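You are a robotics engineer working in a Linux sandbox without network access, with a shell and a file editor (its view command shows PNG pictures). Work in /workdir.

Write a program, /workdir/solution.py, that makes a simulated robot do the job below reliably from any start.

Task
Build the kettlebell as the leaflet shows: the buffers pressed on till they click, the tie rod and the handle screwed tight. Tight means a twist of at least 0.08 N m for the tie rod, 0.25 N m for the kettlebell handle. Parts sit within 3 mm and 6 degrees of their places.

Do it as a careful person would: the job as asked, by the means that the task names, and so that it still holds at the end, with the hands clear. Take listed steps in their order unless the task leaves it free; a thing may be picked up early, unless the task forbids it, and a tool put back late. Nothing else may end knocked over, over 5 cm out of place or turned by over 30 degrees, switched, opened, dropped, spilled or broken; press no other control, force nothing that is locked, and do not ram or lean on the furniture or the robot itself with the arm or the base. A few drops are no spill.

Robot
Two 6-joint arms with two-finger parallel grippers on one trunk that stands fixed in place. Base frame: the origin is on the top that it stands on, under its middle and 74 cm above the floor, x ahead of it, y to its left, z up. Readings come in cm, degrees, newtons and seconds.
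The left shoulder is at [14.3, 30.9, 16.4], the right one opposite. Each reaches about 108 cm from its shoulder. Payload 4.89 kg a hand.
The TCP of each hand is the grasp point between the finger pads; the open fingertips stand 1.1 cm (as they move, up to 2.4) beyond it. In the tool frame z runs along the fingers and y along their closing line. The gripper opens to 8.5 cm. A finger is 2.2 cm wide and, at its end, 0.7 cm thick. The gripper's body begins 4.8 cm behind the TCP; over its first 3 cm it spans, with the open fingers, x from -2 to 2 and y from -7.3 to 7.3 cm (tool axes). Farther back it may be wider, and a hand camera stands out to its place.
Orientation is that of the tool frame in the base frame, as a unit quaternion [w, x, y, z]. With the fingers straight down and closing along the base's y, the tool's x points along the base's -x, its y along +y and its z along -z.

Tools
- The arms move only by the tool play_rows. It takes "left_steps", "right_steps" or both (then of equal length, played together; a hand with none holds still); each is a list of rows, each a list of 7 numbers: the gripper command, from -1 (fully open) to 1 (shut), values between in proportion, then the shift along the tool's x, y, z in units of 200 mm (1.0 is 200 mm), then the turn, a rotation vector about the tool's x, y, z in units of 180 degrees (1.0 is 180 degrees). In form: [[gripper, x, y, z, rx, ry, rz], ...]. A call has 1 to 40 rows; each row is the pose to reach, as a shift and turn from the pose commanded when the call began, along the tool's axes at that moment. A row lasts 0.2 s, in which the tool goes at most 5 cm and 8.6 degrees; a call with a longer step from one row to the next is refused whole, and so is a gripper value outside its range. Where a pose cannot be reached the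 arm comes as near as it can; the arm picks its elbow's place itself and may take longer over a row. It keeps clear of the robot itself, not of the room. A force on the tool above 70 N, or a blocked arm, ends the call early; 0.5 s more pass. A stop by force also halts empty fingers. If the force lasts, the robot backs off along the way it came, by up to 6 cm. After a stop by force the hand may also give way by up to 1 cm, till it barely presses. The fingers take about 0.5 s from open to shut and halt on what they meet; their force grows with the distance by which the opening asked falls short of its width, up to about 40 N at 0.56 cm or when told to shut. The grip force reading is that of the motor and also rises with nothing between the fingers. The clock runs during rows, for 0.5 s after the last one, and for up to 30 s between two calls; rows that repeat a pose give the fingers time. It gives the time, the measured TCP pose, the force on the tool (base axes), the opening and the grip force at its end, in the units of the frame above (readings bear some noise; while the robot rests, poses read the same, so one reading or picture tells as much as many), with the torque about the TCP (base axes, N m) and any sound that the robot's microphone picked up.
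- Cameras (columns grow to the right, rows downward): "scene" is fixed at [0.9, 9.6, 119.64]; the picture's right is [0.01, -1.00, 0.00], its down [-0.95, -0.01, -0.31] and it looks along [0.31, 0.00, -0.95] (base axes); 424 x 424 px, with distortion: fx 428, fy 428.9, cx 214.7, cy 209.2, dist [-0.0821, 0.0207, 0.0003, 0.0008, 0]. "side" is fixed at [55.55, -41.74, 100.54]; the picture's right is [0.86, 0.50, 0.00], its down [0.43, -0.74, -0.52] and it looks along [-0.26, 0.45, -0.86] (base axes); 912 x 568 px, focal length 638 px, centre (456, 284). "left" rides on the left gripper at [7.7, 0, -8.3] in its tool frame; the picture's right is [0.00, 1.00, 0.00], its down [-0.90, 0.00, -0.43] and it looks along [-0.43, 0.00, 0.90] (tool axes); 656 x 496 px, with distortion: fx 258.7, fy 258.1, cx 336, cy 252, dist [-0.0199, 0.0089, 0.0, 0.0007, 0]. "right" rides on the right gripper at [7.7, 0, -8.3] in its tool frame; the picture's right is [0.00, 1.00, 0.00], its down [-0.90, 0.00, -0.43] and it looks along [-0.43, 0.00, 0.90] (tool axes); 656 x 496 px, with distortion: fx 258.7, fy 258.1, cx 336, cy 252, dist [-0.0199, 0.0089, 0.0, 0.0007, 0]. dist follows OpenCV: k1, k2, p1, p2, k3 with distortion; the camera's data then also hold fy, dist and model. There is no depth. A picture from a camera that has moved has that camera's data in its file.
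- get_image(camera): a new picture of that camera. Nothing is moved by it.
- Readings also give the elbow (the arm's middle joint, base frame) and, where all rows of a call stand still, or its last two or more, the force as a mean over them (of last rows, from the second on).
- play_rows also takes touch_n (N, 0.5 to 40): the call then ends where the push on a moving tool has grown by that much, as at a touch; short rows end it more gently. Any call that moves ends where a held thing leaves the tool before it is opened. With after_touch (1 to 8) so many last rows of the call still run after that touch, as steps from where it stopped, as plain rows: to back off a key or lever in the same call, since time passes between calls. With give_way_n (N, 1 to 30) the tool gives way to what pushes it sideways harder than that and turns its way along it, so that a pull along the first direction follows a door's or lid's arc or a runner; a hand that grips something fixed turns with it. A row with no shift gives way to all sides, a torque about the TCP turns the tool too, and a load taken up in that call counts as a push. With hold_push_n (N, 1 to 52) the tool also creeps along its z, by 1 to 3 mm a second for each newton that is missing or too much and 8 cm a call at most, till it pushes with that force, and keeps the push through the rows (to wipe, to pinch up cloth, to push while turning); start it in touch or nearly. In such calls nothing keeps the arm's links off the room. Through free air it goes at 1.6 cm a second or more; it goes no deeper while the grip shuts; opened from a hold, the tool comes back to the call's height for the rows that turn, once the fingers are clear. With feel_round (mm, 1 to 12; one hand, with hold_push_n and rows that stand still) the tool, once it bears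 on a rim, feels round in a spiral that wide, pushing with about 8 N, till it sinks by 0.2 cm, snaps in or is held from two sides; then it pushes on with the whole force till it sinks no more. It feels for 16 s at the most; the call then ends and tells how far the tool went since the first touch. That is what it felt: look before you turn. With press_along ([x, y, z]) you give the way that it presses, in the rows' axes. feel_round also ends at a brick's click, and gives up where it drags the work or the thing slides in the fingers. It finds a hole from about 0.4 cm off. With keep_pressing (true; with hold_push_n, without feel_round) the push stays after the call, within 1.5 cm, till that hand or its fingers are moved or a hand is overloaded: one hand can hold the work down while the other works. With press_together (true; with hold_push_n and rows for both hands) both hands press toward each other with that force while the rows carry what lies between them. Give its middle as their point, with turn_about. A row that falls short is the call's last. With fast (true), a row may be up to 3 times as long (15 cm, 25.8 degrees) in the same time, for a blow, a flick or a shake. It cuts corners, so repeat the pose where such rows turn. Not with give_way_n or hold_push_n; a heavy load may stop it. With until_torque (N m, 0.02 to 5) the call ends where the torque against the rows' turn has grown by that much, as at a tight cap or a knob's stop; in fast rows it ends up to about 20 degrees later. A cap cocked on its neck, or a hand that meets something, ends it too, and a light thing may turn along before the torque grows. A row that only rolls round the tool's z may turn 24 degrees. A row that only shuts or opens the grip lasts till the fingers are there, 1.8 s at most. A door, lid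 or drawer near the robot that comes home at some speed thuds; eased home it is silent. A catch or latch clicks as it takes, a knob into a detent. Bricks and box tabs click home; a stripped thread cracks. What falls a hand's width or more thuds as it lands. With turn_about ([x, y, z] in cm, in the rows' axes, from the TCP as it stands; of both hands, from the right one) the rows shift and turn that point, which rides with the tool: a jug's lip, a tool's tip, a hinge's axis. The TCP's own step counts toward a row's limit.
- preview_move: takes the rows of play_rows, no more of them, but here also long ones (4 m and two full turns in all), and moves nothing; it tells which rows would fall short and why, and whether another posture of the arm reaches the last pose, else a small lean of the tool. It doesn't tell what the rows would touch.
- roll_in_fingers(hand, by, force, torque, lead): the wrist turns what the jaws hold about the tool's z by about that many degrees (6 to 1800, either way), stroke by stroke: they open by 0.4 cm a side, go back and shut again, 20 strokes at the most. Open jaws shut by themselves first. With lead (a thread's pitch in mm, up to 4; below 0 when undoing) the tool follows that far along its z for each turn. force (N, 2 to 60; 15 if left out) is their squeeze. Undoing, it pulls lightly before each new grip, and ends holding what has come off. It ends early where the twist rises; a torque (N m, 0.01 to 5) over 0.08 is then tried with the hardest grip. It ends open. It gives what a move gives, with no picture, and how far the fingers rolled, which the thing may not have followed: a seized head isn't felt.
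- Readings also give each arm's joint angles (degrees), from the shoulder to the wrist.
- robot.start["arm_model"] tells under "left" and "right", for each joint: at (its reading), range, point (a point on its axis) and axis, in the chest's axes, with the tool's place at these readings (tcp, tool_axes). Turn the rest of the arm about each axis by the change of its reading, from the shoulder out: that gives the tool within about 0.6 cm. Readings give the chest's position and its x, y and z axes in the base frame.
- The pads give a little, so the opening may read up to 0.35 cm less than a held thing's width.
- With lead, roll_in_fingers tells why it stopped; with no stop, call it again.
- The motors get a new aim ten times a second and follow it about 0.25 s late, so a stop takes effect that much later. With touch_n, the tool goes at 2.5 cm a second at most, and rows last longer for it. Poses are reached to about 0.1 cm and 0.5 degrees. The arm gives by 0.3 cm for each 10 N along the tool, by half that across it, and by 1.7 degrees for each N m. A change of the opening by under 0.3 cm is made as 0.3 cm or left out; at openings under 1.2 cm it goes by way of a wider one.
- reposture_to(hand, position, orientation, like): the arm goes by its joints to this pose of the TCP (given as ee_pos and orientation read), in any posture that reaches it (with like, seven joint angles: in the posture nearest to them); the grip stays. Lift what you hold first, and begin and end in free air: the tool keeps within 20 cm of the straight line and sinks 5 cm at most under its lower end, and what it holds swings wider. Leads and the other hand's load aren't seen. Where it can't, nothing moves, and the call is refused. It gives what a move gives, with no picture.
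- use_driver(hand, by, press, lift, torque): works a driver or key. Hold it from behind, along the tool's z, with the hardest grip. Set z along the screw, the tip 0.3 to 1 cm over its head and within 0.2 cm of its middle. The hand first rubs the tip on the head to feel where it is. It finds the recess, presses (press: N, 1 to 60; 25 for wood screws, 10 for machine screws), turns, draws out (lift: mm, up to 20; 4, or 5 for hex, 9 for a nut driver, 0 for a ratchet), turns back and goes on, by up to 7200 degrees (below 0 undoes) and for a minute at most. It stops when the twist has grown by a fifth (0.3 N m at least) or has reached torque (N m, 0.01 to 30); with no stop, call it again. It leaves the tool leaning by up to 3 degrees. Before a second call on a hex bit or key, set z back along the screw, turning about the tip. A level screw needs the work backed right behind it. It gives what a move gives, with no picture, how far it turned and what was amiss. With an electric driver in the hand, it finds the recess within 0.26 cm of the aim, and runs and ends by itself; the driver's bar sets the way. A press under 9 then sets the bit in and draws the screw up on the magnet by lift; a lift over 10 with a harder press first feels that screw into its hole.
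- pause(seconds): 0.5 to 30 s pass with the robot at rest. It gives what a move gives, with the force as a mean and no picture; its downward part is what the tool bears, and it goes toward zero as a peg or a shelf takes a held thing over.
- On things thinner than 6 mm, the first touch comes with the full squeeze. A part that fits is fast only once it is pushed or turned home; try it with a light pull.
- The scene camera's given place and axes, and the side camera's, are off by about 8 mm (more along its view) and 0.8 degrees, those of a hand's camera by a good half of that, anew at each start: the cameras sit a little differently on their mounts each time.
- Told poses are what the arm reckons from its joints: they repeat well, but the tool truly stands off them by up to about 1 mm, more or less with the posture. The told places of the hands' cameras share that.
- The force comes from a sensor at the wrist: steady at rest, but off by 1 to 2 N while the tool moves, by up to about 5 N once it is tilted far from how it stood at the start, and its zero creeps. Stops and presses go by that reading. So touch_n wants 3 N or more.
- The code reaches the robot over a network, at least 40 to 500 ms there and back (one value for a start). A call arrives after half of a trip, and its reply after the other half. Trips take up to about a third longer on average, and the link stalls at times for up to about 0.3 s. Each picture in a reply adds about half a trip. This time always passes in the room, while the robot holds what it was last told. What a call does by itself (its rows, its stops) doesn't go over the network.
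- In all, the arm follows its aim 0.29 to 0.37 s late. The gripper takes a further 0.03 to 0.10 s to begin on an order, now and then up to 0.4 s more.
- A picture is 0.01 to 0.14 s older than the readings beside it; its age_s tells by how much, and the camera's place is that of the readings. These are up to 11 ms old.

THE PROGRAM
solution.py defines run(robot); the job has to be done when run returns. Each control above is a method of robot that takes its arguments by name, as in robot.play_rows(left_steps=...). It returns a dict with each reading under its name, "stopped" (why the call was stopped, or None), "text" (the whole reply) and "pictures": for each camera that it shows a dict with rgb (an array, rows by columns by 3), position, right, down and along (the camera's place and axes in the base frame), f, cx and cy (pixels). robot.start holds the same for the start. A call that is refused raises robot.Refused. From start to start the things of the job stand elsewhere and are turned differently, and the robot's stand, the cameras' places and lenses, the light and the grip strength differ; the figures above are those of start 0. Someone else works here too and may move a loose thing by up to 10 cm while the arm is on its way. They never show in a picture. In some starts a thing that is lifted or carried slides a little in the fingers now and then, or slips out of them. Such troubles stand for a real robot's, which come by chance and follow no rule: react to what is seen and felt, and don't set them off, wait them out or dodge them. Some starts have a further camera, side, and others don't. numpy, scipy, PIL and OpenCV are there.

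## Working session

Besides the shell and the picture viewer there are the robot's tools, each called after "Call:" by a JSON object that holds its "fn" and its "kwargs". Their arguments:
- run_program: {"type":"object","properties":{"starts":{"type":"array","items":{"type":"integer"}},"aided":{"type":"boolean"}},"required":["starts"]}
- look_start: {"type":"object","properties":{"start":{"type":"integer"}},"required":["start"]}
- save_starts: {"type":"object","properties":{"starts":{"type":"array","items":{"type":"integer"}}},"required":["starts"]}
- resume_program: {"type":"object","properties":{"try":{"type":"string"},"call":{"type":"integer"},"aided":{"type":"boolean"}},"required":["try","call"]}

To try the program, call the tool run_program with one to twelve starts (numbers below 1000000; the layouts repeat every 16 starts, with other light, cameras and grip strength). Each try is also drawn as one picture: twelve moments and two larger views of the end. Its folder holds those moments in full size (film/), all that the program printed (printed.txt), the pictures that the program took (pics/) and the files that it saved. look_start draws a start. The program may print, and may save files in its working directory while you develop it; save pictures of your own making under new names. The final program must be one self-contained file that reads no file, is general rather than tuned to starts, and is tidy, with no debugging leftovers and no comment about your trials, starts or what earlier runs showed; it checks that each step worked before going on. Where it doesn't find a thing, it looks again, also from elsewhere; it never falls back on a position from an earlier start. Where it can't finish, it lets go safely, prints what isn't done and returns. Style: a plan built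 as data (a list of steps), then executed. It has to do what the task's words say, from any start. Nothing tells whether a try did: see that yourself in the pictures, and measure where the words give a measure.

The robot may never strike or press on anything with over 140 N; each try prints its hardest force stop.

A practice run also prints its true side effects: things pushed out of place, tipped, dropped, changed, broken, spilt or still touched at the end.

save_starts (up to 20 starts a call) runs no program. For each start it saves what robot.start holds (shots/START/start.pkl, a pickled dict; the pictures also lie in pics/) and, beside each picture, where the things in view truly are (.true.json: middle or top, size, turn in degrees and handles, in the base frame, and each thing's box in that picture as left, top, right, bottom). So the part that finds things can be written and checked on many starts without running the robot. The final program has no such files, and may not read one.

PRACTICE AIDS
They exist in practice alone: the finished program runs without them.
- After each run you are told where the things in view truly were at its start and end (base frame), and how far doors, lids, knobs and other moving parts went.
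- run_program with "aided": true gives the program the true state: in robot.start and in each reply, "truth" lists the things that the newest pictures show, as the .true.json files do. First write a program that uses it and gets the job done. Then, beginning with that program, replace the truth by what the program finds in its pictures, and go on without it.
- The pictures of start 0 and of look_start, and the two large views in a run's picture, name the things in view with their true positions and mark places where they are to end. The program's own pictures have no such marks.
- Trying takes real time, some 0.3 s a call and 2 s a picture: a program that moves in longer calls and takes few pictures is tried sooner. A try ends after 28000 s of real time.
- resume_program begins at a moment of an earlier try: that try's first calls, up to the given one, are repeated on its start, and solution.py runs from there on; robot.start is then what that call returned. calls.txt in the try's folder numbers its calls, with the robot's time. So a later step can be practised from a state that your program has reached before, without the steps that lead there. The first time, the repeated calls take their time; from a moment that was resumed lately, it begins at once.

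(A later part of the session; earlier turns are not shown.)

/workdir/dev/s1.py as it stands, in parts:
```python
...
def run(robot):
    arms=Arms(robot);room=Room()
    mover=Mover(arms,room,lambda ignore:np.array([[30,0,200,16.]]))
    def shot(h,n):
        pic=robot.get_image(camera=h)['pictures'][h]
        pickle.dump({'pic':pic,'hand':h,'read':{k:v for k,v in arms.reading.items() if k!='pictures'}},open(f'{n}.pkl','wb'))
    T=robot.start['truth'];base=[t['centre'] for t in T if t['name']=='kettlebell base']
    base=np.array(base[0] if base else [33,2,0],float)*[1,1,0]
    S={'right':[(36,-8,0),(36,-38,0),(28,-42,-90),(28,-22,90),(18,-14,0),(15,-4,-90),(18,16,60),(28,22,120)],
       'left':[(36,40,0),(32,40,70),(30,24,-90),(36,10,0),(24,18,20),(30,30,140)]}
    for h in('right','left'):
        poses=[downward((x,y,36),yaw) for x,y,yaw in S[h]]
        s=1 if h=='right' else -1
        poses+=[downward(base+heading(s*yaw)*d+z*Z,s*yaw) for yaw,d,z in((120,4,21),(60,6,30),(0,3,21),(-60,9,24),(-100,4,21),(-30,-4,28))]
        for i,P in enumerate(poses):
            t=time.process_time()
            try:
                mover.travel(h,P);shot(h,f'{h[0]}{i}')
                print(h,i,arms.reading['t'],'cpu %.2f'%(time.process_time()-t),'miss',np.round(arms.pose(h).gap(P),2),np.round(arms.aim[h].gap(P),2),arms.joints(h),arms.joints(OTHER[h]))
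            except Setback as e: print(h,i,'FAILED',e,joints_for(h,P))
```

Call:
{"fn": "run_program", "kwargs": {"starts": [0], "aided": true}}

```text
start 0: the program ran to its end; ended at 56 s after 35 calls; force stops 0; side effects: none; picture: runs/014_start0/film.png
truly, at the start (base frame, cm): kettlebell base middle [28.9, 9.8, 3.3], turned 11.0 degrees; weight carrier middle [35.7, 37.5, 2.8], turned -114.0 degrees; steel weight middle [9.7, 13.5, 3.8], turned -171.0 degrees; steel weight middle [7.4, 28.4, 3.8], turned -151.0 degrees; steel weight middle [21.2, 46.7, 3.8], turned -27.0 degrees; steel weight middle [33.4, 49.7, 3.8], turned 128.0 degrees; steel weight middle [25.1, 24.8, 3.8], turned -177.0 degrees; steel weight middle [38.6, 56.5, 3.8], turned -100.0 degrees; top shell middle [36.4, -18.4, 5.0], turned -88.0 degrees; rubber buffer middle [43.0, 17.4, 0.6], turned 137.0 degrees; rubber buffer middle [19.0, -8.2, 0.6], turned -120.0 degrees; rubber buffer middle [37.5, -4.5, 0.6], turned 34.0 degrees; rubber buffer middle [12.5, -2.8, 0.6], turned 15.0 degrees; rubber buffer middle [13.8, 4.4, 0.6], turned -145.0 degrees; rubber buffer middle [44.9, 6.4, 0.6], turned -37.0 degrees; tie rod middle [30.5, -3.5, 8.2], turned -90.0 degrees
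truly, at the end (base frame, cm): kettlebell base middle [28.9, 9.8, 3.3], turned 11.0 degrees; weight carrier middle [35.7, 37.5, 2.8], turned -114.0 degrees; steel weight middle [9.7, 13.5, 3.8], turned -171.0 degrees; steel weight middle [7.4, 28.4, 3.8], turned -151.0 degrees; steel weight middle [21.2, 46.7, 3.8], turned -27.0 degrees; steel weight middle [33.4, 49.7, 3.8], turned 128.0 degrees; steel weight middle [25.1, 24.8, 3.8], turned -177.0 degrees; steel weight middle [38.6, 56.5, 3.8], turned -100.0 degrees; top shell middle [36.4, -18.4, 5.0], turned -88.0 degrees; rubber buffer middle [43.0, 17.4, 0.6], turned 137.0 degrees; rubber buffer middle [19.0, -8.2, 0.6], turned -120.0 degrees; rubber buffer middle [37.5, -4.5, 0.6], turned 34.0 degrees; rubber buffer middle [12.5, -2.8, 0.6], turned 15.0 degrees; rubber buffer middle [13.8, 4.4, 0.6], turned -145.0 degrees; rubber buffer middle [44.9, 6.4, 0.6], turned -37.0 degrees; tie rod middle [30.5, -3.5, 8.2], turned -90.0 degrees
 0.03] [ 56.8 -16.8 102.2  85.3  90.3 146.9] [-36.8 -36.9 124.4  87.5  90.  -36.8]
right 6 28.4 cpu 0.04 miss [0.05 0.28] [0.03 0.05] [65.3 11.5 75.5 87.2 90.   5.2] [-36.8 -36.9 124.4  87.5  90.  -36.8]
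right 7 31.2 cpu 0.03 miss [0.04 0.11] [0.01 0.02] [ 59.5  24.2  58.3  82.5  89.9 -60.4] [-36.8 -36.9 124.4  87.5  90.  -36.8]
right 8 33.4 cpu 0.03 miss [0.01 0.15] [0.   0.01] [ 56.1  14.1  94.3 108.4  89.9 -63.8] [-36.8 -36.9 124.4  87.5  90.  -36.8]
right 9 36.2 cpu 0.04 miss [0.02 0.28] [0.01 0.03] [53.2 16.5 77.8 94.4 90.1 -7. ] [-36.8 -36.9 124.4  87.5  90.  -36.8]
right 10 39.0 cpu 0.03 miss [0.04 0.34] [0.01 0.03] [ 50.   12.7  96.1 108.6  89.9  49.8] [-36.8 -36.9 124.4  87.5  90.  -36.8]
right 11 41.9 cpu 0.03 miss [0.05 0.11] [0.01 0.01] [ 43.    3.1 102.5 105.6  89.9 103. ] [-36.8 -36.9 124.4  87.5  90.  -36.8]
right 12 44.4 cpu 0.03 miss [0.03 0.18] [0.01 0.02] [ 50.4   5.7 104.4 110.1  89.9 150.5] [-36.8 -36.9 124.4  87.5  90.  -36.8]
right 13 47.5 cpu 0.03 miss [0.05 0.23] [0.01 0.03] [56.6  9.3 89.7 99.2 90.1 86.7] [-36.8 -36.9 124.4  87.5  90.  -36.8]
left 0 49.3 cpu 0.03 miss [0.05 0.11] [0.04 0.1 ] [-22.6 -30.6 109.9  79.4  90.  -22.6] [56.6  9.3 89.7 99.2 90.1 86.7]
left 1 52.4 cpu 0.04 miss [0.04 0.23] [0.02 0.09] [-26.5 -37.2 112.6  75.7  90.   43.5] [56.6  9.3 89.7 99.2 90.1 86.7]
left 2 FAILED the other arm cannot make way [ 10.33987663 -30.67667199 110.02231104  79.34563905  90.
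 -79.66012337]
left 3 FAILED the other arm cannot make way [ 29.05974147 -10.00697901  97.16064946  87.15367045  90.
  29.05974147]
left 4 FAILED the other arm cannot make way [ 26.60008134 -30.67667199 110.02231104  79.34563905  90.
  46.60008134]
left 5 55.5 cpu 0.05 miss [0.06 0.12] [0.02 0.02] [ -3.4 -35.7 112.   76.3  90.1 136.6] [56.6  9.3 89.7 99.2 90.1 86.7]
left 6 FAILED the other arm cannot make way [ 40.71366105 -10.69963197 120.00726758 109.3076356   90.
 -79.28633895]
left 7 FAILED the other arm cannot make way [ 38.16210632  -7.41874664 103.78146196  96.36271531  90.
 -21.83789368]
left 8 FAILED the other arm cannot make way [ 32.26732544 -10.72007949 120.02334987 109.30327038  90.
  32.26732544]
left 9 FAILED the other arm cannot make way [ 20.27294067 -19.45901426 121.64177201 102.18275774  90.
  80.27294067]
left 10 FAILED the other arm cannot make way [ 29.95162863 -19.51760386 126.20748724 106.68988338  90.
 129.95162863]
left 11 FAILED the other arm cannot make way [ 40.4740961  -16.25374562 113.58382015  97.33007454  90.
  70.4740961 ]
```

```bash
cd /workdir; sed -i 's/np.array(\[\[30,0,200,16.\]\])/np.array([[35,0,16,16.]])/' dev/s1.py; sed -i "s/print(h,i,arms.reading\['t'\].*$/print(h,i,arms.reading['t'],arms.joints(OTHER[h]))/" dev/s1.py; sed -i "s/except Setback as e: print(h,i,'FAILED',e,joints_for(h,P))/except Setback as e: print(h,i,'FAILED',e)/" dev/s1.py;  cat src/p1.py src/p3.py dev/s1.py > solution.py
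```

```text
(no output)
```

Call:
{"fn": "run_program", "kwargs": {"starts": [0,1,2,3,4,5,6,7], "aided": true}}

```text
start 0: the program ran to its end; ended at 99 s after 58 calls; force stops 0; side effects: none; picture: runs/015_start0/film.png
truly, at the start (base frame, cm): kettlebell base middle [28.9, 9.8, 3.3], turned 11.0 degrees; weight carrier middle [35.7, 37.5, 2.8], turned -114.0 degrees; steel weight middle [9.7, 13.5, 3.8], turned -171.0 degrees; steel weight middle [7.4, 28.4, 3.8], turned -151.0 degrees; steel weight middle [21.2, 46.7, 3.8], turned -27.0 degrees; steel weight middle [33.4, 49.7, 3.8], turned 128.0 degrees; steel weight middle [25.1, 24.8, 3.8], turned -177.0 degrees; steel weight middle [38.6, 56.5, 3.8], turned -100.0 degrees; top shell middle [36.4, -18.4, 5.0], turned -88.0 degrees; rubber buffer middle [43.0, 17.4, 0.6], turned 137.0 degrees; rubber buffer middle [19.0, -8.2, 0.6], turned -120.0 degrees; rubber buffer middle [37.5, -4.5, 0.6], turned 34.0 degrees; rubber buffer middle [12.5, -2.8, 0.6], turned 15.0 degrees; rubber buffer middle [13.8, 4.4, 0.6], turned -145.0 degrees; rubber buffer middle [44.9, 6.4, 0.6], turned -37.0 degrees; tie rod middle [30.5, -3.5, 8.2], turned -90.0 degrees
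truly, at the end (base frame, cm): kettlebell base middle [28.9, 9.8, 3.3], turned 11.0 degrees; weight carrier middle [35.7, 37.5, 2.8], turned -114.0 degrees; steel weight middle [9.7, 13.5, 3.8], turned -171.0 degrees; steel weight middle [7.4, 28.4, 3.8], turned -151.0 degrees; steel weight middle [21.2, 46.7, 3.8], turned -27.0 degrees; steel weight middle [33.4, 49.7, 3.8], turned 128.0 degrees; steel weight middle [25.1, 24.8, 3.8], turned -177.0 degrees; steel weight middle [38.6, 56.5, 3.8], turned -100.0 degrees; top shell middle [36.4, -18.4, 5.0], turned -88.0 degrees; rubber buffer middle [43.0, 17.4, 0.6], turned 137.0 degrees; rubber buffer middle [19.0, -8.2, 0.6], turned -120.0 degrees; rubber buffer middle [37.5, -4.5, 0.6], turned 34.0 degrees; rubber buffer middle [12.5, -2.8, 0.6], turned 15.0 degrees; rubber buffer middle [13.8, 4.4, 0.6], turned -145.0 degrees; rubber buffer middle [44.9, 6.4, 0.6], turned -37.0 degrees; tie rod middle [30.5, -3.5, 8.2], turned -90.0 degrees
right 0 2.9 [-36.8 -36.9 124.4  87.5  90.  -36.8]
right 1 5.7 [-36.8 -36.9 124.4  87.5  90.  -36.8]
right 2 9.3 [-36.8 -36.9 124.4  87.5  90.  -36.8]
right 3 16.0 [-36.8 -36.9 124.4  87.5  90.  -36.8]
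right 4 19.7 [-36.8 -36.9 124.4  87.5  90.  -36.8]
right 5 23.4 [-36.8 -36.9 124.4  87.5  90.  -36.8]
right 6 28.5 [-36.8 -36.9 124.4  87.5  90.  -36.8]
right 7 31.3 [-36.8 -36.9 124.4  87.5  90.  -36.8]
right 8 33.5 [-36.8 -36.9 124.4  87.5  90.  -36.8]
right 9 36.4 [-36.8 -36.9 124.4  87.5  90.  -36.8]
right 10 39.2 [-36.8 -36.9 124.4  87.5  90.  -36.8]
right 11 42.0 [-36.8 -36.9 124.4  87.5  90.  -36.8]
right 12 44.5 [-36.8 -36.9 124.4  87.5  90.  -36.8]
right 13 47.5 [-36.8 -36.9 124.4  87.5  90.  -36.8]
left 0 49.4 [56.6  9.4 89.7 99.1 90.1 86.6]
left 1 52.4 [56.6  9.4 89.7 99.1 90.1 86.6]
left 2 60.9 [ 60.1 -14.9  94.9  80.   90.2  86.9]
left 3 64.5 [ 60.1 -14.9  94.9  80.   90.2  86.9]
left 4 66.6 [ 60.1 -14.9  94.9  80.   90.2  86.9]
left 5 71.1 [ 60.1 -14.9  94.9  80.   90.2  86.9]
left 6 84.3 [ 60.2 -34.9 115.   80.   90.2  87. ]
left 7 87.2 [ 60.2 -34.9 115.   80.   90.2  87. ]
left 8 90.0 [ 60.2 -34.9 115.   80.   90.2  87. ]
left 9 92.9 [ 60.2 -34.9 115.   80.   90.2  87. ]
left 10 95.3 [ 60.2 -34.9 115.   80.   90.2  87. ]
left 11 98.4 [ 60.2 -34.9 115.   80.   90.2  87. ]

start 1: the program ran to its end; ended at 99 s after 58 calls; force stops 0; side effects: none; picture: runs/015_start1/film.png
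truly, at the start (base frame, cm): kettlebell base middle [38.0, 4.0, 3.3], turned -75.0 degrees; weight carrier middle [39.3, 22.7, 2.8], turned -84.0 degrees; steel weight middle [38.5, 56.4, 3.8], turned 38.0 degrees; steel weight middle [49.5, 40.4, 3.8], turned -144.0 degrees; steel weight middle [26.7, 20.4, 3.8], turned 114.0 degrees; steel weight middle [43.7, 47.8, 3.8], turned -131.0 degrees; steel weight middle [31.0, 47.0, 3.8], turned 157.0 degrees; steel weight middle [12.2, 8.9, 3.8], turned 105.0 degrees; top shell middle [38.5, -22.7, 5.0], turned -119.0 degrees; rubber buffer middle [28.2, 34.7, 0.6], turned 148.0 degrees; rubber buffer middle [10.3, 18.0, 0.6], turned -119.0 degrees; rubber buffer middle [18.9, 8.0, 0.6], turned -132.0 degrees; rubber buffer middle [18.5, -3.2, 0.6], turned 151.0 degrees; rubber buffer middle [5.4, -17.8, 0.6], turned -116.0 degrees; rubber buffer middle [22.6, -31.9, 0.6], turned 157.0 degrees; tie rod middle [30.5, -8.5, 8.2], turned -90.0 degrees
truly, at the end (base frame, cm): kettlebell base middle [38.0, 4.0, 3.3], turned -75.0 degrees; weight carrier middle [39.3, 22.7, 2.8], turned -84.0 degrees; steel weight middle [38.5, 56.4, 3.8], turned 38.0 degrees; steel weight middle [49.5, 40.4, 3.8], turned -144.0 degrees; steel weight middle [26.7, 20.4, 3.8], turned 114.0 degrees; steel weight middle [43.7, 47.8, 3.8], turned -131.0 degrees; steel weight middle [31.0, 47.0, 3.8], turned 157.0 degrees; steel weight middle [12.2, 8.9, 3.8], turned 105.0 degrees; top shell middle [38.5, -22.7, 5.0], turned -119.0 degrees; rubber buffer middle [28.2, 34.7, 0.6], turned 148.0 degrees; rubber buffer middle [10.3, 18.0, 0.6], turned -119.0 degrees; rubber buffer middle [18.9, 8.0, 0.6], turned -132.0 degrees; rubber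 buffer middle [18.5, -3.2, 0.6], turned 151.0 degrees; rubber buffer middle [5.4, -17.8, 0.6], turned -116.0 degrees; rubber buffer middle [22.6, -31.9, 0.6], turned 157.0 degrees; tie rod middle [30.5, -8.5, 8.2], turned -90.0 degrees
right 0 1.8 [-26.4 -30.2 122.7  92.5  90.1 -26.4]
right 1 4.6 [-26.4 -30.2 122.7  92.5  90.1 -26.5]
right 2 8.3 [-26.4 -30.2 122.7  92.5  90.  -26.5]
right 3 15.0 [-26.4 -30.2 122.7  92.5  90.  -26.5]
right 4 18.7 [-26.4 -30.2 122.7  92.5  90.  -26.5]
right 5 22.3 [-26.4 -30.2 122.7  92.5  90.  -26.5]
right 6 27.3 [-26.4 -30.2 122.7  92.5  90.  -26.5]
right 7 33.0 [ -0.1   0.   50.   49.9  89.8 -26.7]
right 8 35.5 [ -0.1   0.   50.   49.9  89.8 -26.7]
right 9 38.4 [ -0.1   0.   50.   49.9  89.8 -26.7]
right 10 41.2 [ -0.1   0.   50.   49.9  89.8 -26.7]
right 11 44.0 [ -0.1   0.   50.   49.9  89.8 -26.7]
right 12 46.5 [ -0.1   0.   50.   49.9  89.8 -26.7]
right 13 49.5 [ -0.1   0.   50.   49.9  89.8 -26.7]
left 0 52.2 [45.4  7.5 91.7 99.2 90.1 75.6]
left 1 55.2 [45.4  7.5 91.7 99.2 90.1 75.6]
left 2 61.5 [45.4  7.5 91.7 99.2 90.1 75.6]
left 3 67.2 [ 45.1 -14.8  94.8  79.7  90.1  75.7]
left 4 69.2 [ 45.1 -14.8  94.8  79.7  90.1  75.7]
left 5 73.6 [ 45.1 -14.8  94.8  79.7  90.1  75.7]
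left 6 84.3 [ 60.  -15.1  95.1  80.2  90.1  75.7]
left 7 87.2 [ 60.  -15.1  95.1  80.2  90.1  75.7]
left 8 90.0 [ 60.  -15.1  95.1  80.2  90.1  75.7]
left 9 92.8 [ 60.  -15.1  95.1  80.2  90.1  75.7]
left 10 95.3 [ 60.  -15.1  95.1  80.2  90.1  75.7]
left 11 98.3 [ 60.  -15.1  95.1  80.2  90.1  75.7]

start 2: the program ran to its end; ended at 99 s after 59 calls; force stops 0; side effects: none; picture: runs/015_start2/film.png
truly, at the start (base frame, cm): kettlebell base middle [34.6, -6.9, 3.3], turned -93.0 degrees; weight carrier middle [32.8, 16.5, 2.8], turned 108.0 degrees; steel weight middle [29.1, 36.5, 3.8], turned -127.0 degrees; steel weight middle [13.9, 27.8, 3.8], turned 76.0 degrees; steel weight middle [21.3, 24.0, 3.8], turned -135.0 degrees; steel weight middle [20.1, -1.6, 3.8], turned 68.0 degrees; steel weight middle [23.0, 42.5, 3.8], turned 79.0 degrees; steel weight middle [43.9, 46.9, 3.8], turned 1.0 degrees; top shell middle [32.2, -32.0, 5.0], turned 93.0 degrees; rubber buffer middle [14.1, 5.9, 0.6], turned 112.0 degrees; rubber buffer middle [23.0, 5.8, 0.6], turned 180.0 degrees; rubber buffer middle [12.3, -13.7, 0.6], turned -140.0 degrees; rubber buffer middle [11.5, -2.4, 0.6], turned 10.0 degrees; rubber buffer middle [4.8, -23.3, 0.6], turned 127.0 degrees; rubber buffer middle [30.8, -18.6, 0.6], turned 83.0 degrees; tie rod middle [25.5, -18.5, 8.2], turned -90.0 degrees
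truly, at the end (base frame, cm): kettlebell base middle [34.6, -6.9, 3.3], turned -93.0 degrees; weight carrier middle [32.8, 16.5, 2.8], turned 108.0 degrees; steel weight middle [29.1, 36.5, 3.8], turned -127.0 degrees; steel weight middle [13.9, 27.8, 3.8], turned 76.0 degrees; steel weight middle [21.3, 24.0, 3.8], turned -135.0 degrees; steel weight middle [20.1, -1.6, 3.8], turned 68.0 degrees; steel weight middle [23.0, 42.5, 3.8], turned 79.0 degrees; steel weight middle [43.9, 46.9, 3.8], turned 1.0 degrees; top shell middle [32.2, -32.0, 5.0], turned 93.0 degrees; rubber buffer middle [14.1, 5.9, 0.6], turned 112.0 degrees; rubber buffer middle [23.0, 5.8, 0.6], turned 180.0 degrees; rubber buffer middle [12.3, -13.7, 0.6], turned -140.0 degrees; rubber buffer middle [11.5, -2.4, 0.6], turned 10.0 degrees; rubber buffer middle [4.8, -23.3, 0.6], turned 127.0 degrees; rubber buffer middle [30.8, -18.6, 0.6], turned 83.0 degrees; tie rod middle [25.5, -18.5, 8.2], turned -90.0 degrees
right 0 2.0 [ -7.7  -1.9 100.4  98.4  90.   -7.7]
right 1 4.8 [ -7.7  -1.9 100.4  98.4  90.   -7.7]
right 2 8.4 [ -7.7  -1.9 100.4  98.4  90.   -7.7]
right 3 14.9 [ -7.7  -1.9 100.4  98.4  90.   -7.7]
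right 4 18.5 [ -7.7  -1.9 100.4  98.4  90.   -7.7]
right 5 22.1 [ -7.7  -1.9 100.4  98.4  90.   -7.7]
right 6 28.9 [ -0.1 -14.9  94.9  79.8  89.8  -7.6]
right 7 33.9 [ 0.3  0.1 50.  50.  90.3 -7.2]
right 8 36.5 [ 0.3  0.1 50.  50.  90.3 -7.2]
right 9 39.2 [ 0.3  0.1 50.  50.  90.3 -7.2]
right 10 42.0 [ 0.3  0.1 50.  50.  90.3 -7.2]
right 11 44.8 [ 0.3  0.1 50.  50.  90.3 -7.2]
right 12 47.2 [ 0.3  0.  50.  50.  90.3 -7.2]
right 13 50.2 [ 0.3  0.  50.  50.  90.3 -7.2]
left 0 52.8 [ 38.5  -7.9 107.1  98.9  89.9  68.6]
left 1 55.7 [ 38.5  -7.9 107.1  98.9  89.9  68.6]
left 2 61.9 [ 38.5  -7.9 107.1  98.9  89.9  68.6]
left 3 67.2 [ 45.1 -14.9  94.9  79.9  90.1  68.8]
left 4 FAILED stopped in row 5 (left hand): the arm was blocked; the commanded pose is now the measured one
left 5 73.0 [ 45.1 -14.9  94.9  80.   90.1  68.8]
left 6 83.4 [ 45.2 -34.8 114.9  80.1  90.1  68.9]
left 7 86.3 [ 45.2 -34.8 114.9  80.1  90.1  68.9]
left 8 89.0 [ 45.2 -34.8 114.9  80.1  90.1  68.9]
left 9 91.8 [ 45.2 -34.8 114.9  80.1  90.1  68.9]
left 10 94.2 [ 45.2 -34.8 114.9  80.1  90.1  68.9]
left 11 98.5 [ 59.9 -34.8 114.7  79.7  89.8  68.8]

start 3: the program ran to its end; ended at 110 s after 59 calls; force stops 0; side effects: none; picture: runs/015_start3/film.png
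truly, at the start (base frame, cm): kettlebell base middle [36.9, -6.6, 3.3], turned -93.0 degrees; weight carrier middle [36.1, 12.5, 2.8], turned -19.0 degrees; steel weight middle [25.5, 31.3, 3.8], turned -64.0 degrees; steel weight middle [19.2, -0.6, 3.8], turned 114.0 degrees; steel weight middle [25.2, 46.7, 3.8], turned 55.0 degrees; steel weight middle [9.4, -6.2, 3.8], turned -149.0 degrees; steel weight middle [23.5, 23.4, 3.8], turned 44.0 degrees; steel weight middle [45.8, 33.3, 3.8], turned -57.0 degrees; top shell middle [41.5, -30.0, 5.0], turned -90.0 degrees; rubber buffer middle [16.6, -16.4, 0.6], turned -67.0 degrees; rubber buffer middle [17.2, -22.5, 0.6], turned -66.0 degrees; rubber buffer middle [17.7, -27.8, 0.6], turned -113.0 degrees; rubber buffer middle [22.8, -20.0, 0.6], turned -2.0 degrees; rubber buffer middle [24.5, -12.0, 0.6], turned 179.0 degrees; rubber buffer middle [28.9, -30.4, 0.6], turned -154.0 degrees; tie rod middle [30.5, -18.5, 8.2], turned -90.0 degrees
truly, at the end (base frame, cm): kettlebell base middle [36.9, -6.6, 3.3], turned -93.0 degrees; weight carrier middle [36.1, 12.5, 2.8], turned -19.0 degrees; steel weight middle [25.5, 31.3, 3.8], turned -64.0 degrees; steel weight middle [19.2, -0.6, 3.8], turned 114.0 degrees; steel weight middle [25.2, 46.7, 3.8], turned 55.0 degrees; steel weight middle [9.4, -6.2, 3.8], turned -149.0 degrees; steel weight middle [23.5, 23.4, 3.8], turned 44.0 degrees; steel weight middle [45.8, 33.3, 3.8], turned -57.0 degrees; top shell middle [41.5, -30.0, 5.0], turned -90.0 degrees; rubber buffer middle [16.6, -16.4, 0.6], turned -67.0 degrees; rubber buffer middle [17.2, -22.5, 0.6], turned -66.0 degrees; rubber buffer middle [17.7, -27.8, 0.6], turned -113.0 degrees; rubber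 buffer middle [22.8, -20.0, 0.6], turned -2.0 degrees; rubber buffer middle [24.5, -12.0, 0.6], turned 179.0 degrees; rubber buffer middle [28.9, -30.4, 0.6], turned -154.0 degrees; tie rod middle [30.5, -18.5, 8.2], turned -90.0 degrees
right 0 3.5 [16.6  8.  91.5 99.5 90.  16.6]
right 1 6.7 [16.7  8.  91.5 99.5 90.  16.6]
right 2 10.6 [16.6  8.  91.5 99.5 90.  16.6]
right 3 17.6 [16.6  8.  91.5 99.5 90.  16.6]
right 4 21.6 [16.6  8.  91.5 99.5 90.  16.6]
right 5 25.5 [16.6  8.  91.5 99.5 90.  16.6]
right 6 33.2 [  0.1 -15.1  95.2  80.2  90.2  16.6]
right 7 38.4 [-0.1  0.2 49.8 49.7 90.  16.4]
right 8 41.5 [-0.1  0.2 49.8 49.7 90.  16.4]
right 9 44.5 [-0.1  0.2 49.8 49.7 90.  16.4]
right 10 47.6 [-0.1  0.2 49.8 49.7 90.  16.4]
right 11 50.7 [-0.1  0.2 49.8 49.7 90.  16.4]
right 12 53.4 [-0.1  0.2 49.8 49.7 90.  16.4]
right 13 56.7 [-0.1  0.2 49.8 49.7 90.  16.4]
left 0 59.6 [ 36.9  -5.7 105.2  99.4  90.   67. ]
left 1 62.9 [ 36.9  -5.7 105.2  99.4  90.   67. ]
left 2 69.5 [ 36.9  -5.7 105.2  99.5  90.   67. ]
left 3 75.2 [ 30.  -15.   95.   80.   90.1  67. ]
left 4 FAILED stopped in row 5 (left hand): the arm was blocked; the commanded pose is now the measured one
left 5 81.5 [ 30.  -15.   95.   80.   90.1  67. ]
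left 6 92.8 [  0.  -14.9  94.9  79.9  90.   66.9]
left 7 97.6 [-14.9 -15.1  95.1  80.1  90.1  67. ]
left 8 100.7 [-14.9 -15.1  95.1  80.1  90.1  67. ]
left 9 103.7 [-14.9 -15.1  95.1  80.1  90.1  67. ]
left 10 106.4 [-14.9 -15.1  95.1  80.1  90.1  67. ]
left 11 109.6 [-14.9 -15.1  95.1  80.1  90.1  67. ]

start 4: the program ran to its end; ended at 123 s after 59 calls; force stops 0; side effects: none; picture: runs/015_start4/film.png
truly, at the start (base frame, cm): kettlebell base middle [39.9, 8.2, 3.3], turned -98.0 degrees; weight carrier middle [29.0, 40.7, 2.8], turned 97.0 degrees; steel weight middle [52.3, 40.6, 3.8], turned -36.0 degrees; steel weight middle [18.6, 28.0, 3.8], turned 150.0 degrees; steel weight middle [37.9, 54.7, 3.8], turned 38.0 degrees; steel weight middle [52.8, 52.6, 3.8], turned -158.0 degrees; steel weight middle [26.5, 14.2, 3.8], turned 142.0 degrees; steel weight middle [24.7, 2.1, 3.8], turned -12.0 degrees; top shell middle [33.7, -17.9, 5.0], turned -178.0 degrees; rubber buffer middle [3.5, 7.5, 0.6], turned 101.0 degrees; rubber buffer middle [14.9, -14.5, 0.6], turned 179.0 degrees; rubber buffer middle [46.0, -4.8, 0.6], turned -124.0 degrees; rubber buffer middle [27.9, 28.7, 0.6], turned -86.0 degrees; rubber buffer middle [14.6, 5.6, 0.6], turned 166.0 degrees; rubber buffer middle [19.4, -21.9, 0.6], turned 176.0 degrees; tie rod middle [30.5, -3.5, 8.2], turned -90.0 degrees
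truly, at the end (base frame, cm): kettlebell base middle [39.9, 8.2, 3.3], turned -98.0 degrees; weight carrier middle [29.0, 40.7, 2.8], turned 97.0 degrees; steel weight middle [52.3, 40.6, 3.8], turned -36.0 degrees; steel weight middle [18.6, 28.0, 3.8], turned 150.0 degrees; steel weight middle [37.9, 54.7, 3.8], turned 38.0 degrees; steel weight middle [52.8, 52.6, 3.8], turned -158.0 degrees; steel weight middle [26.5, 14.2, 3.8], turned 142.0 degrees; steel weight middle [24.7, 2.1, 3.8], turned -12.0 degrees; top shell middle [33.7, -17.9, 5.0], turned -178.0 degrees; rubber buffer middle [3.5, 7.5, 0.6], turned 101.0 degrees; rubber buffer middle [14.9, -14.5, 0.6], turned 179.0 degrees; rubber buffer middle [46.0, -4.8, 0.6], turned -124.0 degrees; rubber buffer middle [27.9, 28.7, 0.6], turned -86.0 degrees; rubber buffer middle [14.6, 5.6, 0.6], turned 166.0 degrees; rubber buffer middle [19.4, -21.9, 0.6], turned 176.0 degrees; tie rod middle [30.5, -3.5, 8.2], turned -90.0 degrees
right 0 1.9 [-27.5 -17.1 114.   97.1  89.9 -27.6]
right 1 5.5 [-27.5 -17.1 114.   97.1  89.9 -27.6]
right 2 10.0 [-27.5 -17.1 114.   97.1  89.9 -27.6]
right 3 17.8 [-27.5 -17.1 114.   97.1  89.9 -27.6]
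right 4 22.2 [-27.5 -17.1 114.   97.1  89.9 -27.6]
right 5 26.7 [-27.5 -17.1 114.   97.1  89.9 -27.6]
right 6 34.8 [-15.1 -35.1 115.1  80.1  89.8 -27.5]
right 7 41.1 [  0.1   0.3  49.8  49.8  90.1 -27.3]
right 8 44.1 [  0.2   0.3  49.8  49.8  90.1 -27.3]
right 9 47.9 [  0.1   0.3  49.8  49.8  90.1 -27.3]
right 10 51.6 [  0.2   0.3  49.8  49.8  90.1 -27.3]
right 11 55.2 [  0.2   0.3  49.8  49.8  90.1 -27.3]
right 12 58.5 [  0.1   0.3  49.8  49.8  90.1 -27.3]
right 13 62.5 [  0.1   0.3  49.8  49.8  90.1 -27.3]
left 0 66.0 [47.1 13.7 84.4 98.3 90.2 77.2]
left 1 69.8 [47.  13.7 84.4 98.3 90.2 77.2]
left 2 79.5 [30.1  5.1 74.8 79.8 90.2 77.3]
left 3 86.0 [15.1  5.  75.  80.  90.  77.5]
left 4 88.8 [15.1  5.  75.  80.1 90.  77.5]
left 5 94.1 [15.   5.  75.  80.1 90.  77.5]
left 6 103.8 [15.   5.  75.  80.1 90.  77.5]
left 7 107.4 [15.   5.  75.  80.1 90.  77.5]
left 8 111.0 [15.   5.  75.  80.1 90.  77.5]
left 9 114.6 [15.   5.  75.  80.1 90.  77.5]
left 10 117.8 [15.   5.  75.  80.1 90.  77.5]
left 11 121.6 [15.   5.  75.  80.1 90.  77.5]

start 5: the program ran to its end; ended at 96 s after 59 calls; force stops 0; side effects: none; picture: runs/015_start5/film.png
truly, at the start (base frame, cm): kettlebell base middle [34.8, -2.5, 3.3], turned -2.0 degrees; weight carrier middle [38.3, 18.0, 2.8], turned 16.0 degrees; steel weight middle [52.5, 32.8, 3.8], turned 100.0 degrees; steel weight middle [17.5, 6.4, 3.8], turned 102.0 degrees; steel weight middle [46.2, 49.1, 3.8], turned -21.0 degrees; steel weight middle [38.9, 43.7, 3.8], turned 102.0 degrees; steel weight middle [34.3, 35.2, 3.8], turned 171.0 degrees; steel weight middle [23.0, -22.0, 3.8], turned -112.0 degrees; top shell middle [41.5, -25.0, 5.0], turned -90.0 degrees; rubber buffer middle [15.6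, 26.3, 0.6], turned 89.0 degrees; rubber buffer middle [5.5, 8.2, 0.6], turned 7.0 degrees; rubber buffer middle [22.4, -1.3, 0.6], turned 103.0 degrees; rubber buffer middle [15.6, -25.0, 0.6], turned -134.0 degrees; rubber buffer middle [19.2, -9.2, 0.6], turned 112.0 degrees; rubber buffer middle [23.3, -34.7, 0.6], turned -79.0 degrees; tie rod middle [30.5, -13.5, 8.2], turned -90.0 degrees
truly, at the end (base frame, cm): kettlebell base middle [34.8, -2.5, 3.3], turned -2.0 degrees; weight carrier middle [38.3, 18.0, 2.8], turned 16.0 degrees; steel weight middle [52.5, 32.8, 3.8], turned 100.0 degrees; steel weight middle [17.5, 6.4, 3.8], turned 102.0 degrees; steel weight middle [46.2, 49.1, 3.8], turned -21.0 degrees; steel weight middle [38.9, 43.7, 3.8], turned 102.0 degrees; steel weight middle [34.3, 35.2, 3.8], turned 171.0 degrees; steel weight middle [23.0, -22.0, 3.8], turned -112.0 degrees; top shell middle [41.5, -25.0, 5.0], turned -90.0 degrees; rubber buffer middle [15.6, 26.3, 0.6], turned 89.0 degrees; rubber buffer middle [5.5, 8.2, 0.6], turned 7.0 degrees; rubber buffer middle [22.4, -1.3, 0.6], turned 103.0 degrees; rubber buffer middle [15.6, -25.0, 0.6], turned -134.0 degrees; rubber buffer middle [19.2, -9.2, 0.6], turned 112.0 degrees; rubber buffer middle [23.3, -34.7, 0.6], turned -79.0 degrees; tie rod middle [30.5, -13.5, 8.2], turned -90.0 degrees
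right 0 2.4 [ 3.4 -6.2 96.3 90.  90.   3.3]
right 1 5.0 [ 3.4 -6.2 96.3 90.  90.   3.3]
right 2 8.5 [ 3.3 -6.2 96.3 90.  90.   3.3]
right 3 15.0 [ 3.3 -6.2 96.3 90.  90.   3.3]
right 4 18.5 [ 3.3 -6.2 96.3 90.  90.   3.3]
right 5 22.0 [ 3.3 -6.2 96.3 90.  90.   3.3]
right 6 26.9 [ 3.3 -6.2 96.3 90.  90.   3.3]
right 7 31.7 [-0.1  0.  50.  49.8 89.9  3. ]
right 8 34.2 [-0.1  0.  50.  49.8 89.9  3. ]
right 9 36.9 [-0.1  0.  50.  49.8 89.9  3. ]
right 10 39.5 [-0.1  0.  50.  49.8 89.9  3. ]
right 11 42.2 [-0.1  0.  50.  49.8 89.9  3. ]
right 12 44.5 [-0.1  0.  50.  49.8 89.9  3. ]
right 13 47.5 [-0.1  0.  50.  49.8 89.9  3. ]
left 0 50.0 [ 42.5  -2.6 102.4  99.9  90.   72.6]
left 1 53.1 [ 42.5  -2.6 102.4  99.9  90.   72.6]
left 2 59.2 [ 42.5  -2.6 102.4  99.9  90.   72.6]
left 3 64.4 [ 44.9 -14.9  94.9  79.9  90.   72.6]
left 4 66.3 [ 45.  -14.9  94.9  79.9  90.   72.6]
left 5 70.6 [ 44.9 -14.9  94.9  79.9  90.   72.6]
left 6 81.0 [ 45.  -34.9 114.9  79.9  90.   72.7]
left 7 83.7 [ 45.  -34.9 114.9  79.9  90.   72.7]
left 8 86.4 [ 45.  -34.9 114.9  79.9  90.   72.7]
left 9 89.1 [ 45.  -34.9 114.9  79.9  90.   72.7]
left 10 91.4 [ 45.  -34.9 114.9  79.9  90.   72.7]
left 11 95.6 [ 60.1 -34.9 114.9  79.9  90.2  72.9]

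start 6: the program ran to its end; ended at 104 s after 58 calls; force stops 0; side effects: none; picture: runs/015_start6/film.png
truly, at the start (base frame, cm): kettlebell base middle [29.4, -7.2, 3.3], turned -91.0 degrees; weight carrier middle [31.6, 10.6, 2.8], turned -180.0 degrees; steel weight middle [18.6, 38.9, 3.8], turned -122.0 degrees; steel weight middle [11.4, -4.4, 3.8], turned -88.0 degrees; steel weight middle [47.5, 22.3, 3.8], turned 156.0 degrees; steel weight middle [21.7, 24.2, 3.8], turned -64.0 degrees; steel weight middle [10.6, 29.3, 3.8], turned -113.0 degrees; steel weight middle [18.0, 9.0, 3.8], turned 160.0 degrees; top shell middle [36.5, -30.0, 5.0], turned -90.0 degrees; rubber buffer middle [9.0, 8.7, 0.6], turned 61.0 degrees; rubber buffer middle [18.2, -20.6, 0.6], turned 51.0 degrees; rubber buffer middle [17.8, -5.4, 0.6], turned -167.0 degrees; rubber buffer middle [0.2, -19.8, 0.6], turned 54.0 degrees; rubber buffer middle [17.9, -25.7, 0.6], turned -141.0 degrees; rubber buffer middle [5.9, -19.2, 0.6], turned -77.0 degrees; tie rod middle [25.5, -18.5, 8.2], turned -90.0 degrees
truly, at the end (base frame, cm): kettlebell base middle [29.4, -7.2, 3.3], turned -91.0 degrees; weight carrier middle [31.6, 10.6, 2.8], turned -180.0 degrees; steel weight middle [18.6, 38.9, 3.8], turned -122.0 degrees; steel weight middle [11.4, -4.4, 3.8], turned -88.0 degrees; steel weight middle [47.5, 22.3, 3.8], turned 156.0 degrees; steel weight middle [21.7, 24.2, 3.8], turned -64.0 degrees; steel weight middle [10.6, 29.3, 3.8], turned -113.0 degrees; steel weight middle [18.0, 9.0, 3.8], turned 160.0 degrees; top shell middle [36.5, -30.0, 5.0], turned -90.0 degrees; rubber buffer middle [9.0, 8.7, 0.6], turned 61.0 degrees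; rubber buffer middle [18.2, -20.6, 0.6], turned 51.0 degrees; rubber buffer middle [17.8, -5.4, 0.6], turned -167.0 degrees; rubber buffer middle [0.2, -19.8, 0.6], turned 54.0 degrees; rubber buffer middle [17.9, -25.7, 0.6], turned -141.0 degrees; rubber buffer middle [5.9, -19.2, 0.6], turned -77.0 degrees; tie rod middle [25.5, -18.5, 8.2], turned -90.0 degrees
right 0 2.4 [21.5 12.6 75.  87.7 90.  21.5]
right 1 5.5 [21.5 12.6 75.  87.7 90.  21.5]
right 2 9.2 [21.5 12.6 75.  87.7 90.  21.5]
right 3 16.1 [21.5 12.6 75.  87.7 90.  21.5]
right 4 19.9 [21.5 12.6 75.  87.7 90.  21.5]
right 5 23.6 [21.5 12.6 75.  87.7 90.  21.5]
right 6 31.0 [ -0.1 -15.1  95.1  80.1  89.8  21.6]
right 7 36.0 [-0.1 -0.1 50.2 50.2 89.8 21.6]
right 8 38.8 [-0.1 -0.1 50.1 50.2 89.8 21.6]
right 9 41.8 [-0.1 -0.1 50.2 50.2 89.8 21.6]
right 10 44.7 [-0.1 -0.1 50.2 50.2 89.8 21.6]
right 11 47.6 [-0.1 -0.1 50.1 50.2 89.8 21.6]
right 12 50.2 [-0.1 -0.1 50.2 50.2 89.8 21.6]
right 13 53.3 [-0.1 -0.1 50.2 50.2 89.8 21.6]
left 0 56.0 [ 43.  -12.3 110.7  98.3  90.1  72.9]
left 1 59.2 [ 43.  -12.3 110.7  98.3  90.1  72.9]
left 2 65.6 [ 43.  -12.3 110.7  98.3  90.1  72.9]
left 3 69.4 [ 43.  -12.3 110.7  98.3  90.1  72.9]
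left 4 FAILED stopped in row 5 (left hand): the arm was blocked; the commanded pose is now the measured one
left 5 75.5 [ 42.9 -12.3 110.7  98.3  90.1  72.9]
left 6 86.8 [ 59.8 -34.9 114.9  79.8  89.8  72.8]
left 7 89.7 [ 59.8 -34.9 114.9  79.8  89.8  72.8]
left 8 92.7 [ 59.8 -34.9 114.9  79.8  89.8  72.8]
left 9 95.6 [ 59.8 -34.9 114.9  79.8  89.8  72.8]
left 10 98.1 [ 59.8 -34.9 114.9  79.8  89.8  72.8]
left 11 103.9 [  0.2 -34.9 115.   80.   90.2  73. ]

start 7: the program ran to its end; ended at 118 s after 58 calls; force stops 0; side effects: none; picture: runs/015_start7/film.png
truly, at the start (base frame, cm): kettlebell base middle [27.6, -5.6, 3.3], turned -85.0 degrees; weight carrier middle [26.2, 19.1, 2.8], turned -170.0 degrees; steel weight middle [20.7, 30.6, 3.8], turned -20.0 degrees; steel weight middle [11.6, 27.7, 3.8], turned -93.0 degrees; steel weight middle [33.4, 7.0, 3.8], turned 179.0 degrees; steel weight middle [51.7, 21.9, 3.8], turned 155.0 degrees; steel weight middle [47.6, 36.8, 3.8], turned 75.0 degrees; steel weight middle [9.6, 7.7, 3.8], turned 160.0 degrees; top shell middle [35.4, -30.6, 5.0], turned -96.0 degrees; rubber buffer middle [15.4, 8.0, 0.6], turned -166.0 degrees; rubber buffer middle [41.2, -17.1, 0.6], turned -167.0 degrees; rubber buffer middle [8.6, 17.7, 0.6], turned -77.0 degrees; rubber buffer middle [41.2, -0.8, 0.6], turned -152.0 degrees; rubber buffer middle [1.4, -12.9, 0.6], turned 147.0 degrees; rubber buffer middle [23.1, -35.8, 0.6], turned -66.0 degrees; tie rod middle [25.5, -18.5, 8.2], turned -90.0 degrees
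truly, at the end (base frame, cm): kettlebell base middle [27.6, -5.6, 3.3], turned -85.0 degrees; weight carrier middle [26.2, 19.1, 2.8], turned -170.0 degrees; steel weight middle [20.7, 30.6, 3.8], turned -20.0 degrees; steel weight middle [11.6, 27.7, 3.8], turned -93.0 degrees; steel weight middle [33.4, 7.0, 3.8], turned 179.0 degrees; steel weight middle [51.7, 21.9, 3.8], turned 155.0 degrees; steel weight middle [47.6, 36.8, 3.8], turned 75.0 degrees; steel weight middle [9.6, 7.7, 3.8], turned 160.0 degrees; top shell middle [35.4, -30.6, 5.0], turned -96.0 degrees; rubber buffer middle [15.4, 8.0, 0.6], turned -166.0 degrees; rubber buffer middle [41.2, -17.1, 0.6], turned -167.0 degrees; rubber buffer middle [8.6, 17.7, 0.6], turned -77.0 degrees; rubber buffer middle [41.2, -0.8, 0.6], turned -152.0 degrees; rubber buffer middle [1.4, -12.9, 0.6], turned 147.0 degrees; rubber buffer middle [23.1, -35.8, 0.6], turned -66.0 degrees; tie rod middle [25.5, -18.5, 8.2], turned -90.0 degrees
right 0 2.1 [ -0.5 -24.3 118.4  94.   90.   -0.5]
right 1 5.6 [ -0.5 -24.3 118.4  94.   90.   -0.5]
right 2 9.8 [ -0.5 -24.3 118.4  94.   90.   -0.5]
right 3 17.3 [ -0.5 -24.3 118.4  94.   90.   -0.5]
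right 4 21.6 [ -0.5 -24.3 118.4  94.   90.   -0.5]
right 5 25.9 [ -0.5 -24.3 118.4  94.   90.   -0.5]
right 6 33.4 [-14.8 -35.  115.   80.2  90.2  -0.3]
right 7 39.5 [-0.3  0.  50.1 49.9 89.7 -0.7]
right 8 42.7 [-0.3  0.  50.1 49.9 89.6 -0.7]
right 9 46.2 [-0.3  0.  50.1 49.9 89.7 -0.7]
right 10 49.6 [-0.3  0.  50.1 49.9 89.7 -0.7]
right 11 53.1 [-0.3  0.  50.1 49.9 89.7 -0.7]
right 12 56.1 [-0.3  0.  50.1 49.9 89.7 -0.7]
right 13 59.8 [-0.3  0.  50.1 49.9 89.7 -0.7]
left 0 63.0 [ 46.3 -11.3 109.8  98.2  90.   76.4]
left 1 66.7 [ 46.3 -11.3 109.8  98.2  90.   76.4]
left 2 73.8 [ 46.3 -11.3 109.8  98.2  90.   76.4]
left 3 78.1 [ 46.3 -11.3 109.8  98.2  90.   76.4]
left 4 FAILED stopped in row 5 (left hand): the arm was blocked; the commanded pose is now the measured one
left 5 84.9 [ 46.3 -11.3 109.8  98.2  90.   76.5]
left 6 96.8 [ 59.8 -34.9 114.7  79.7  89.8  76.4]
left 7 100.3 [ 59.8 -34.8 114.7  79.7  89.8  76.4]
left 8 103.7 [ 59.8 -34.8 114.7  79.7  89.8  76.4]
left 9 107.2 [ 59.8 -34.8 114.7  79.7  89.8  76.4]
left 10 110.2 [ 59.8 -34.8 114.7  79.7  89.8  76.4]
left 11 116.7 [  0.  -34.8 114.8  79.6  90.   76.3]
```

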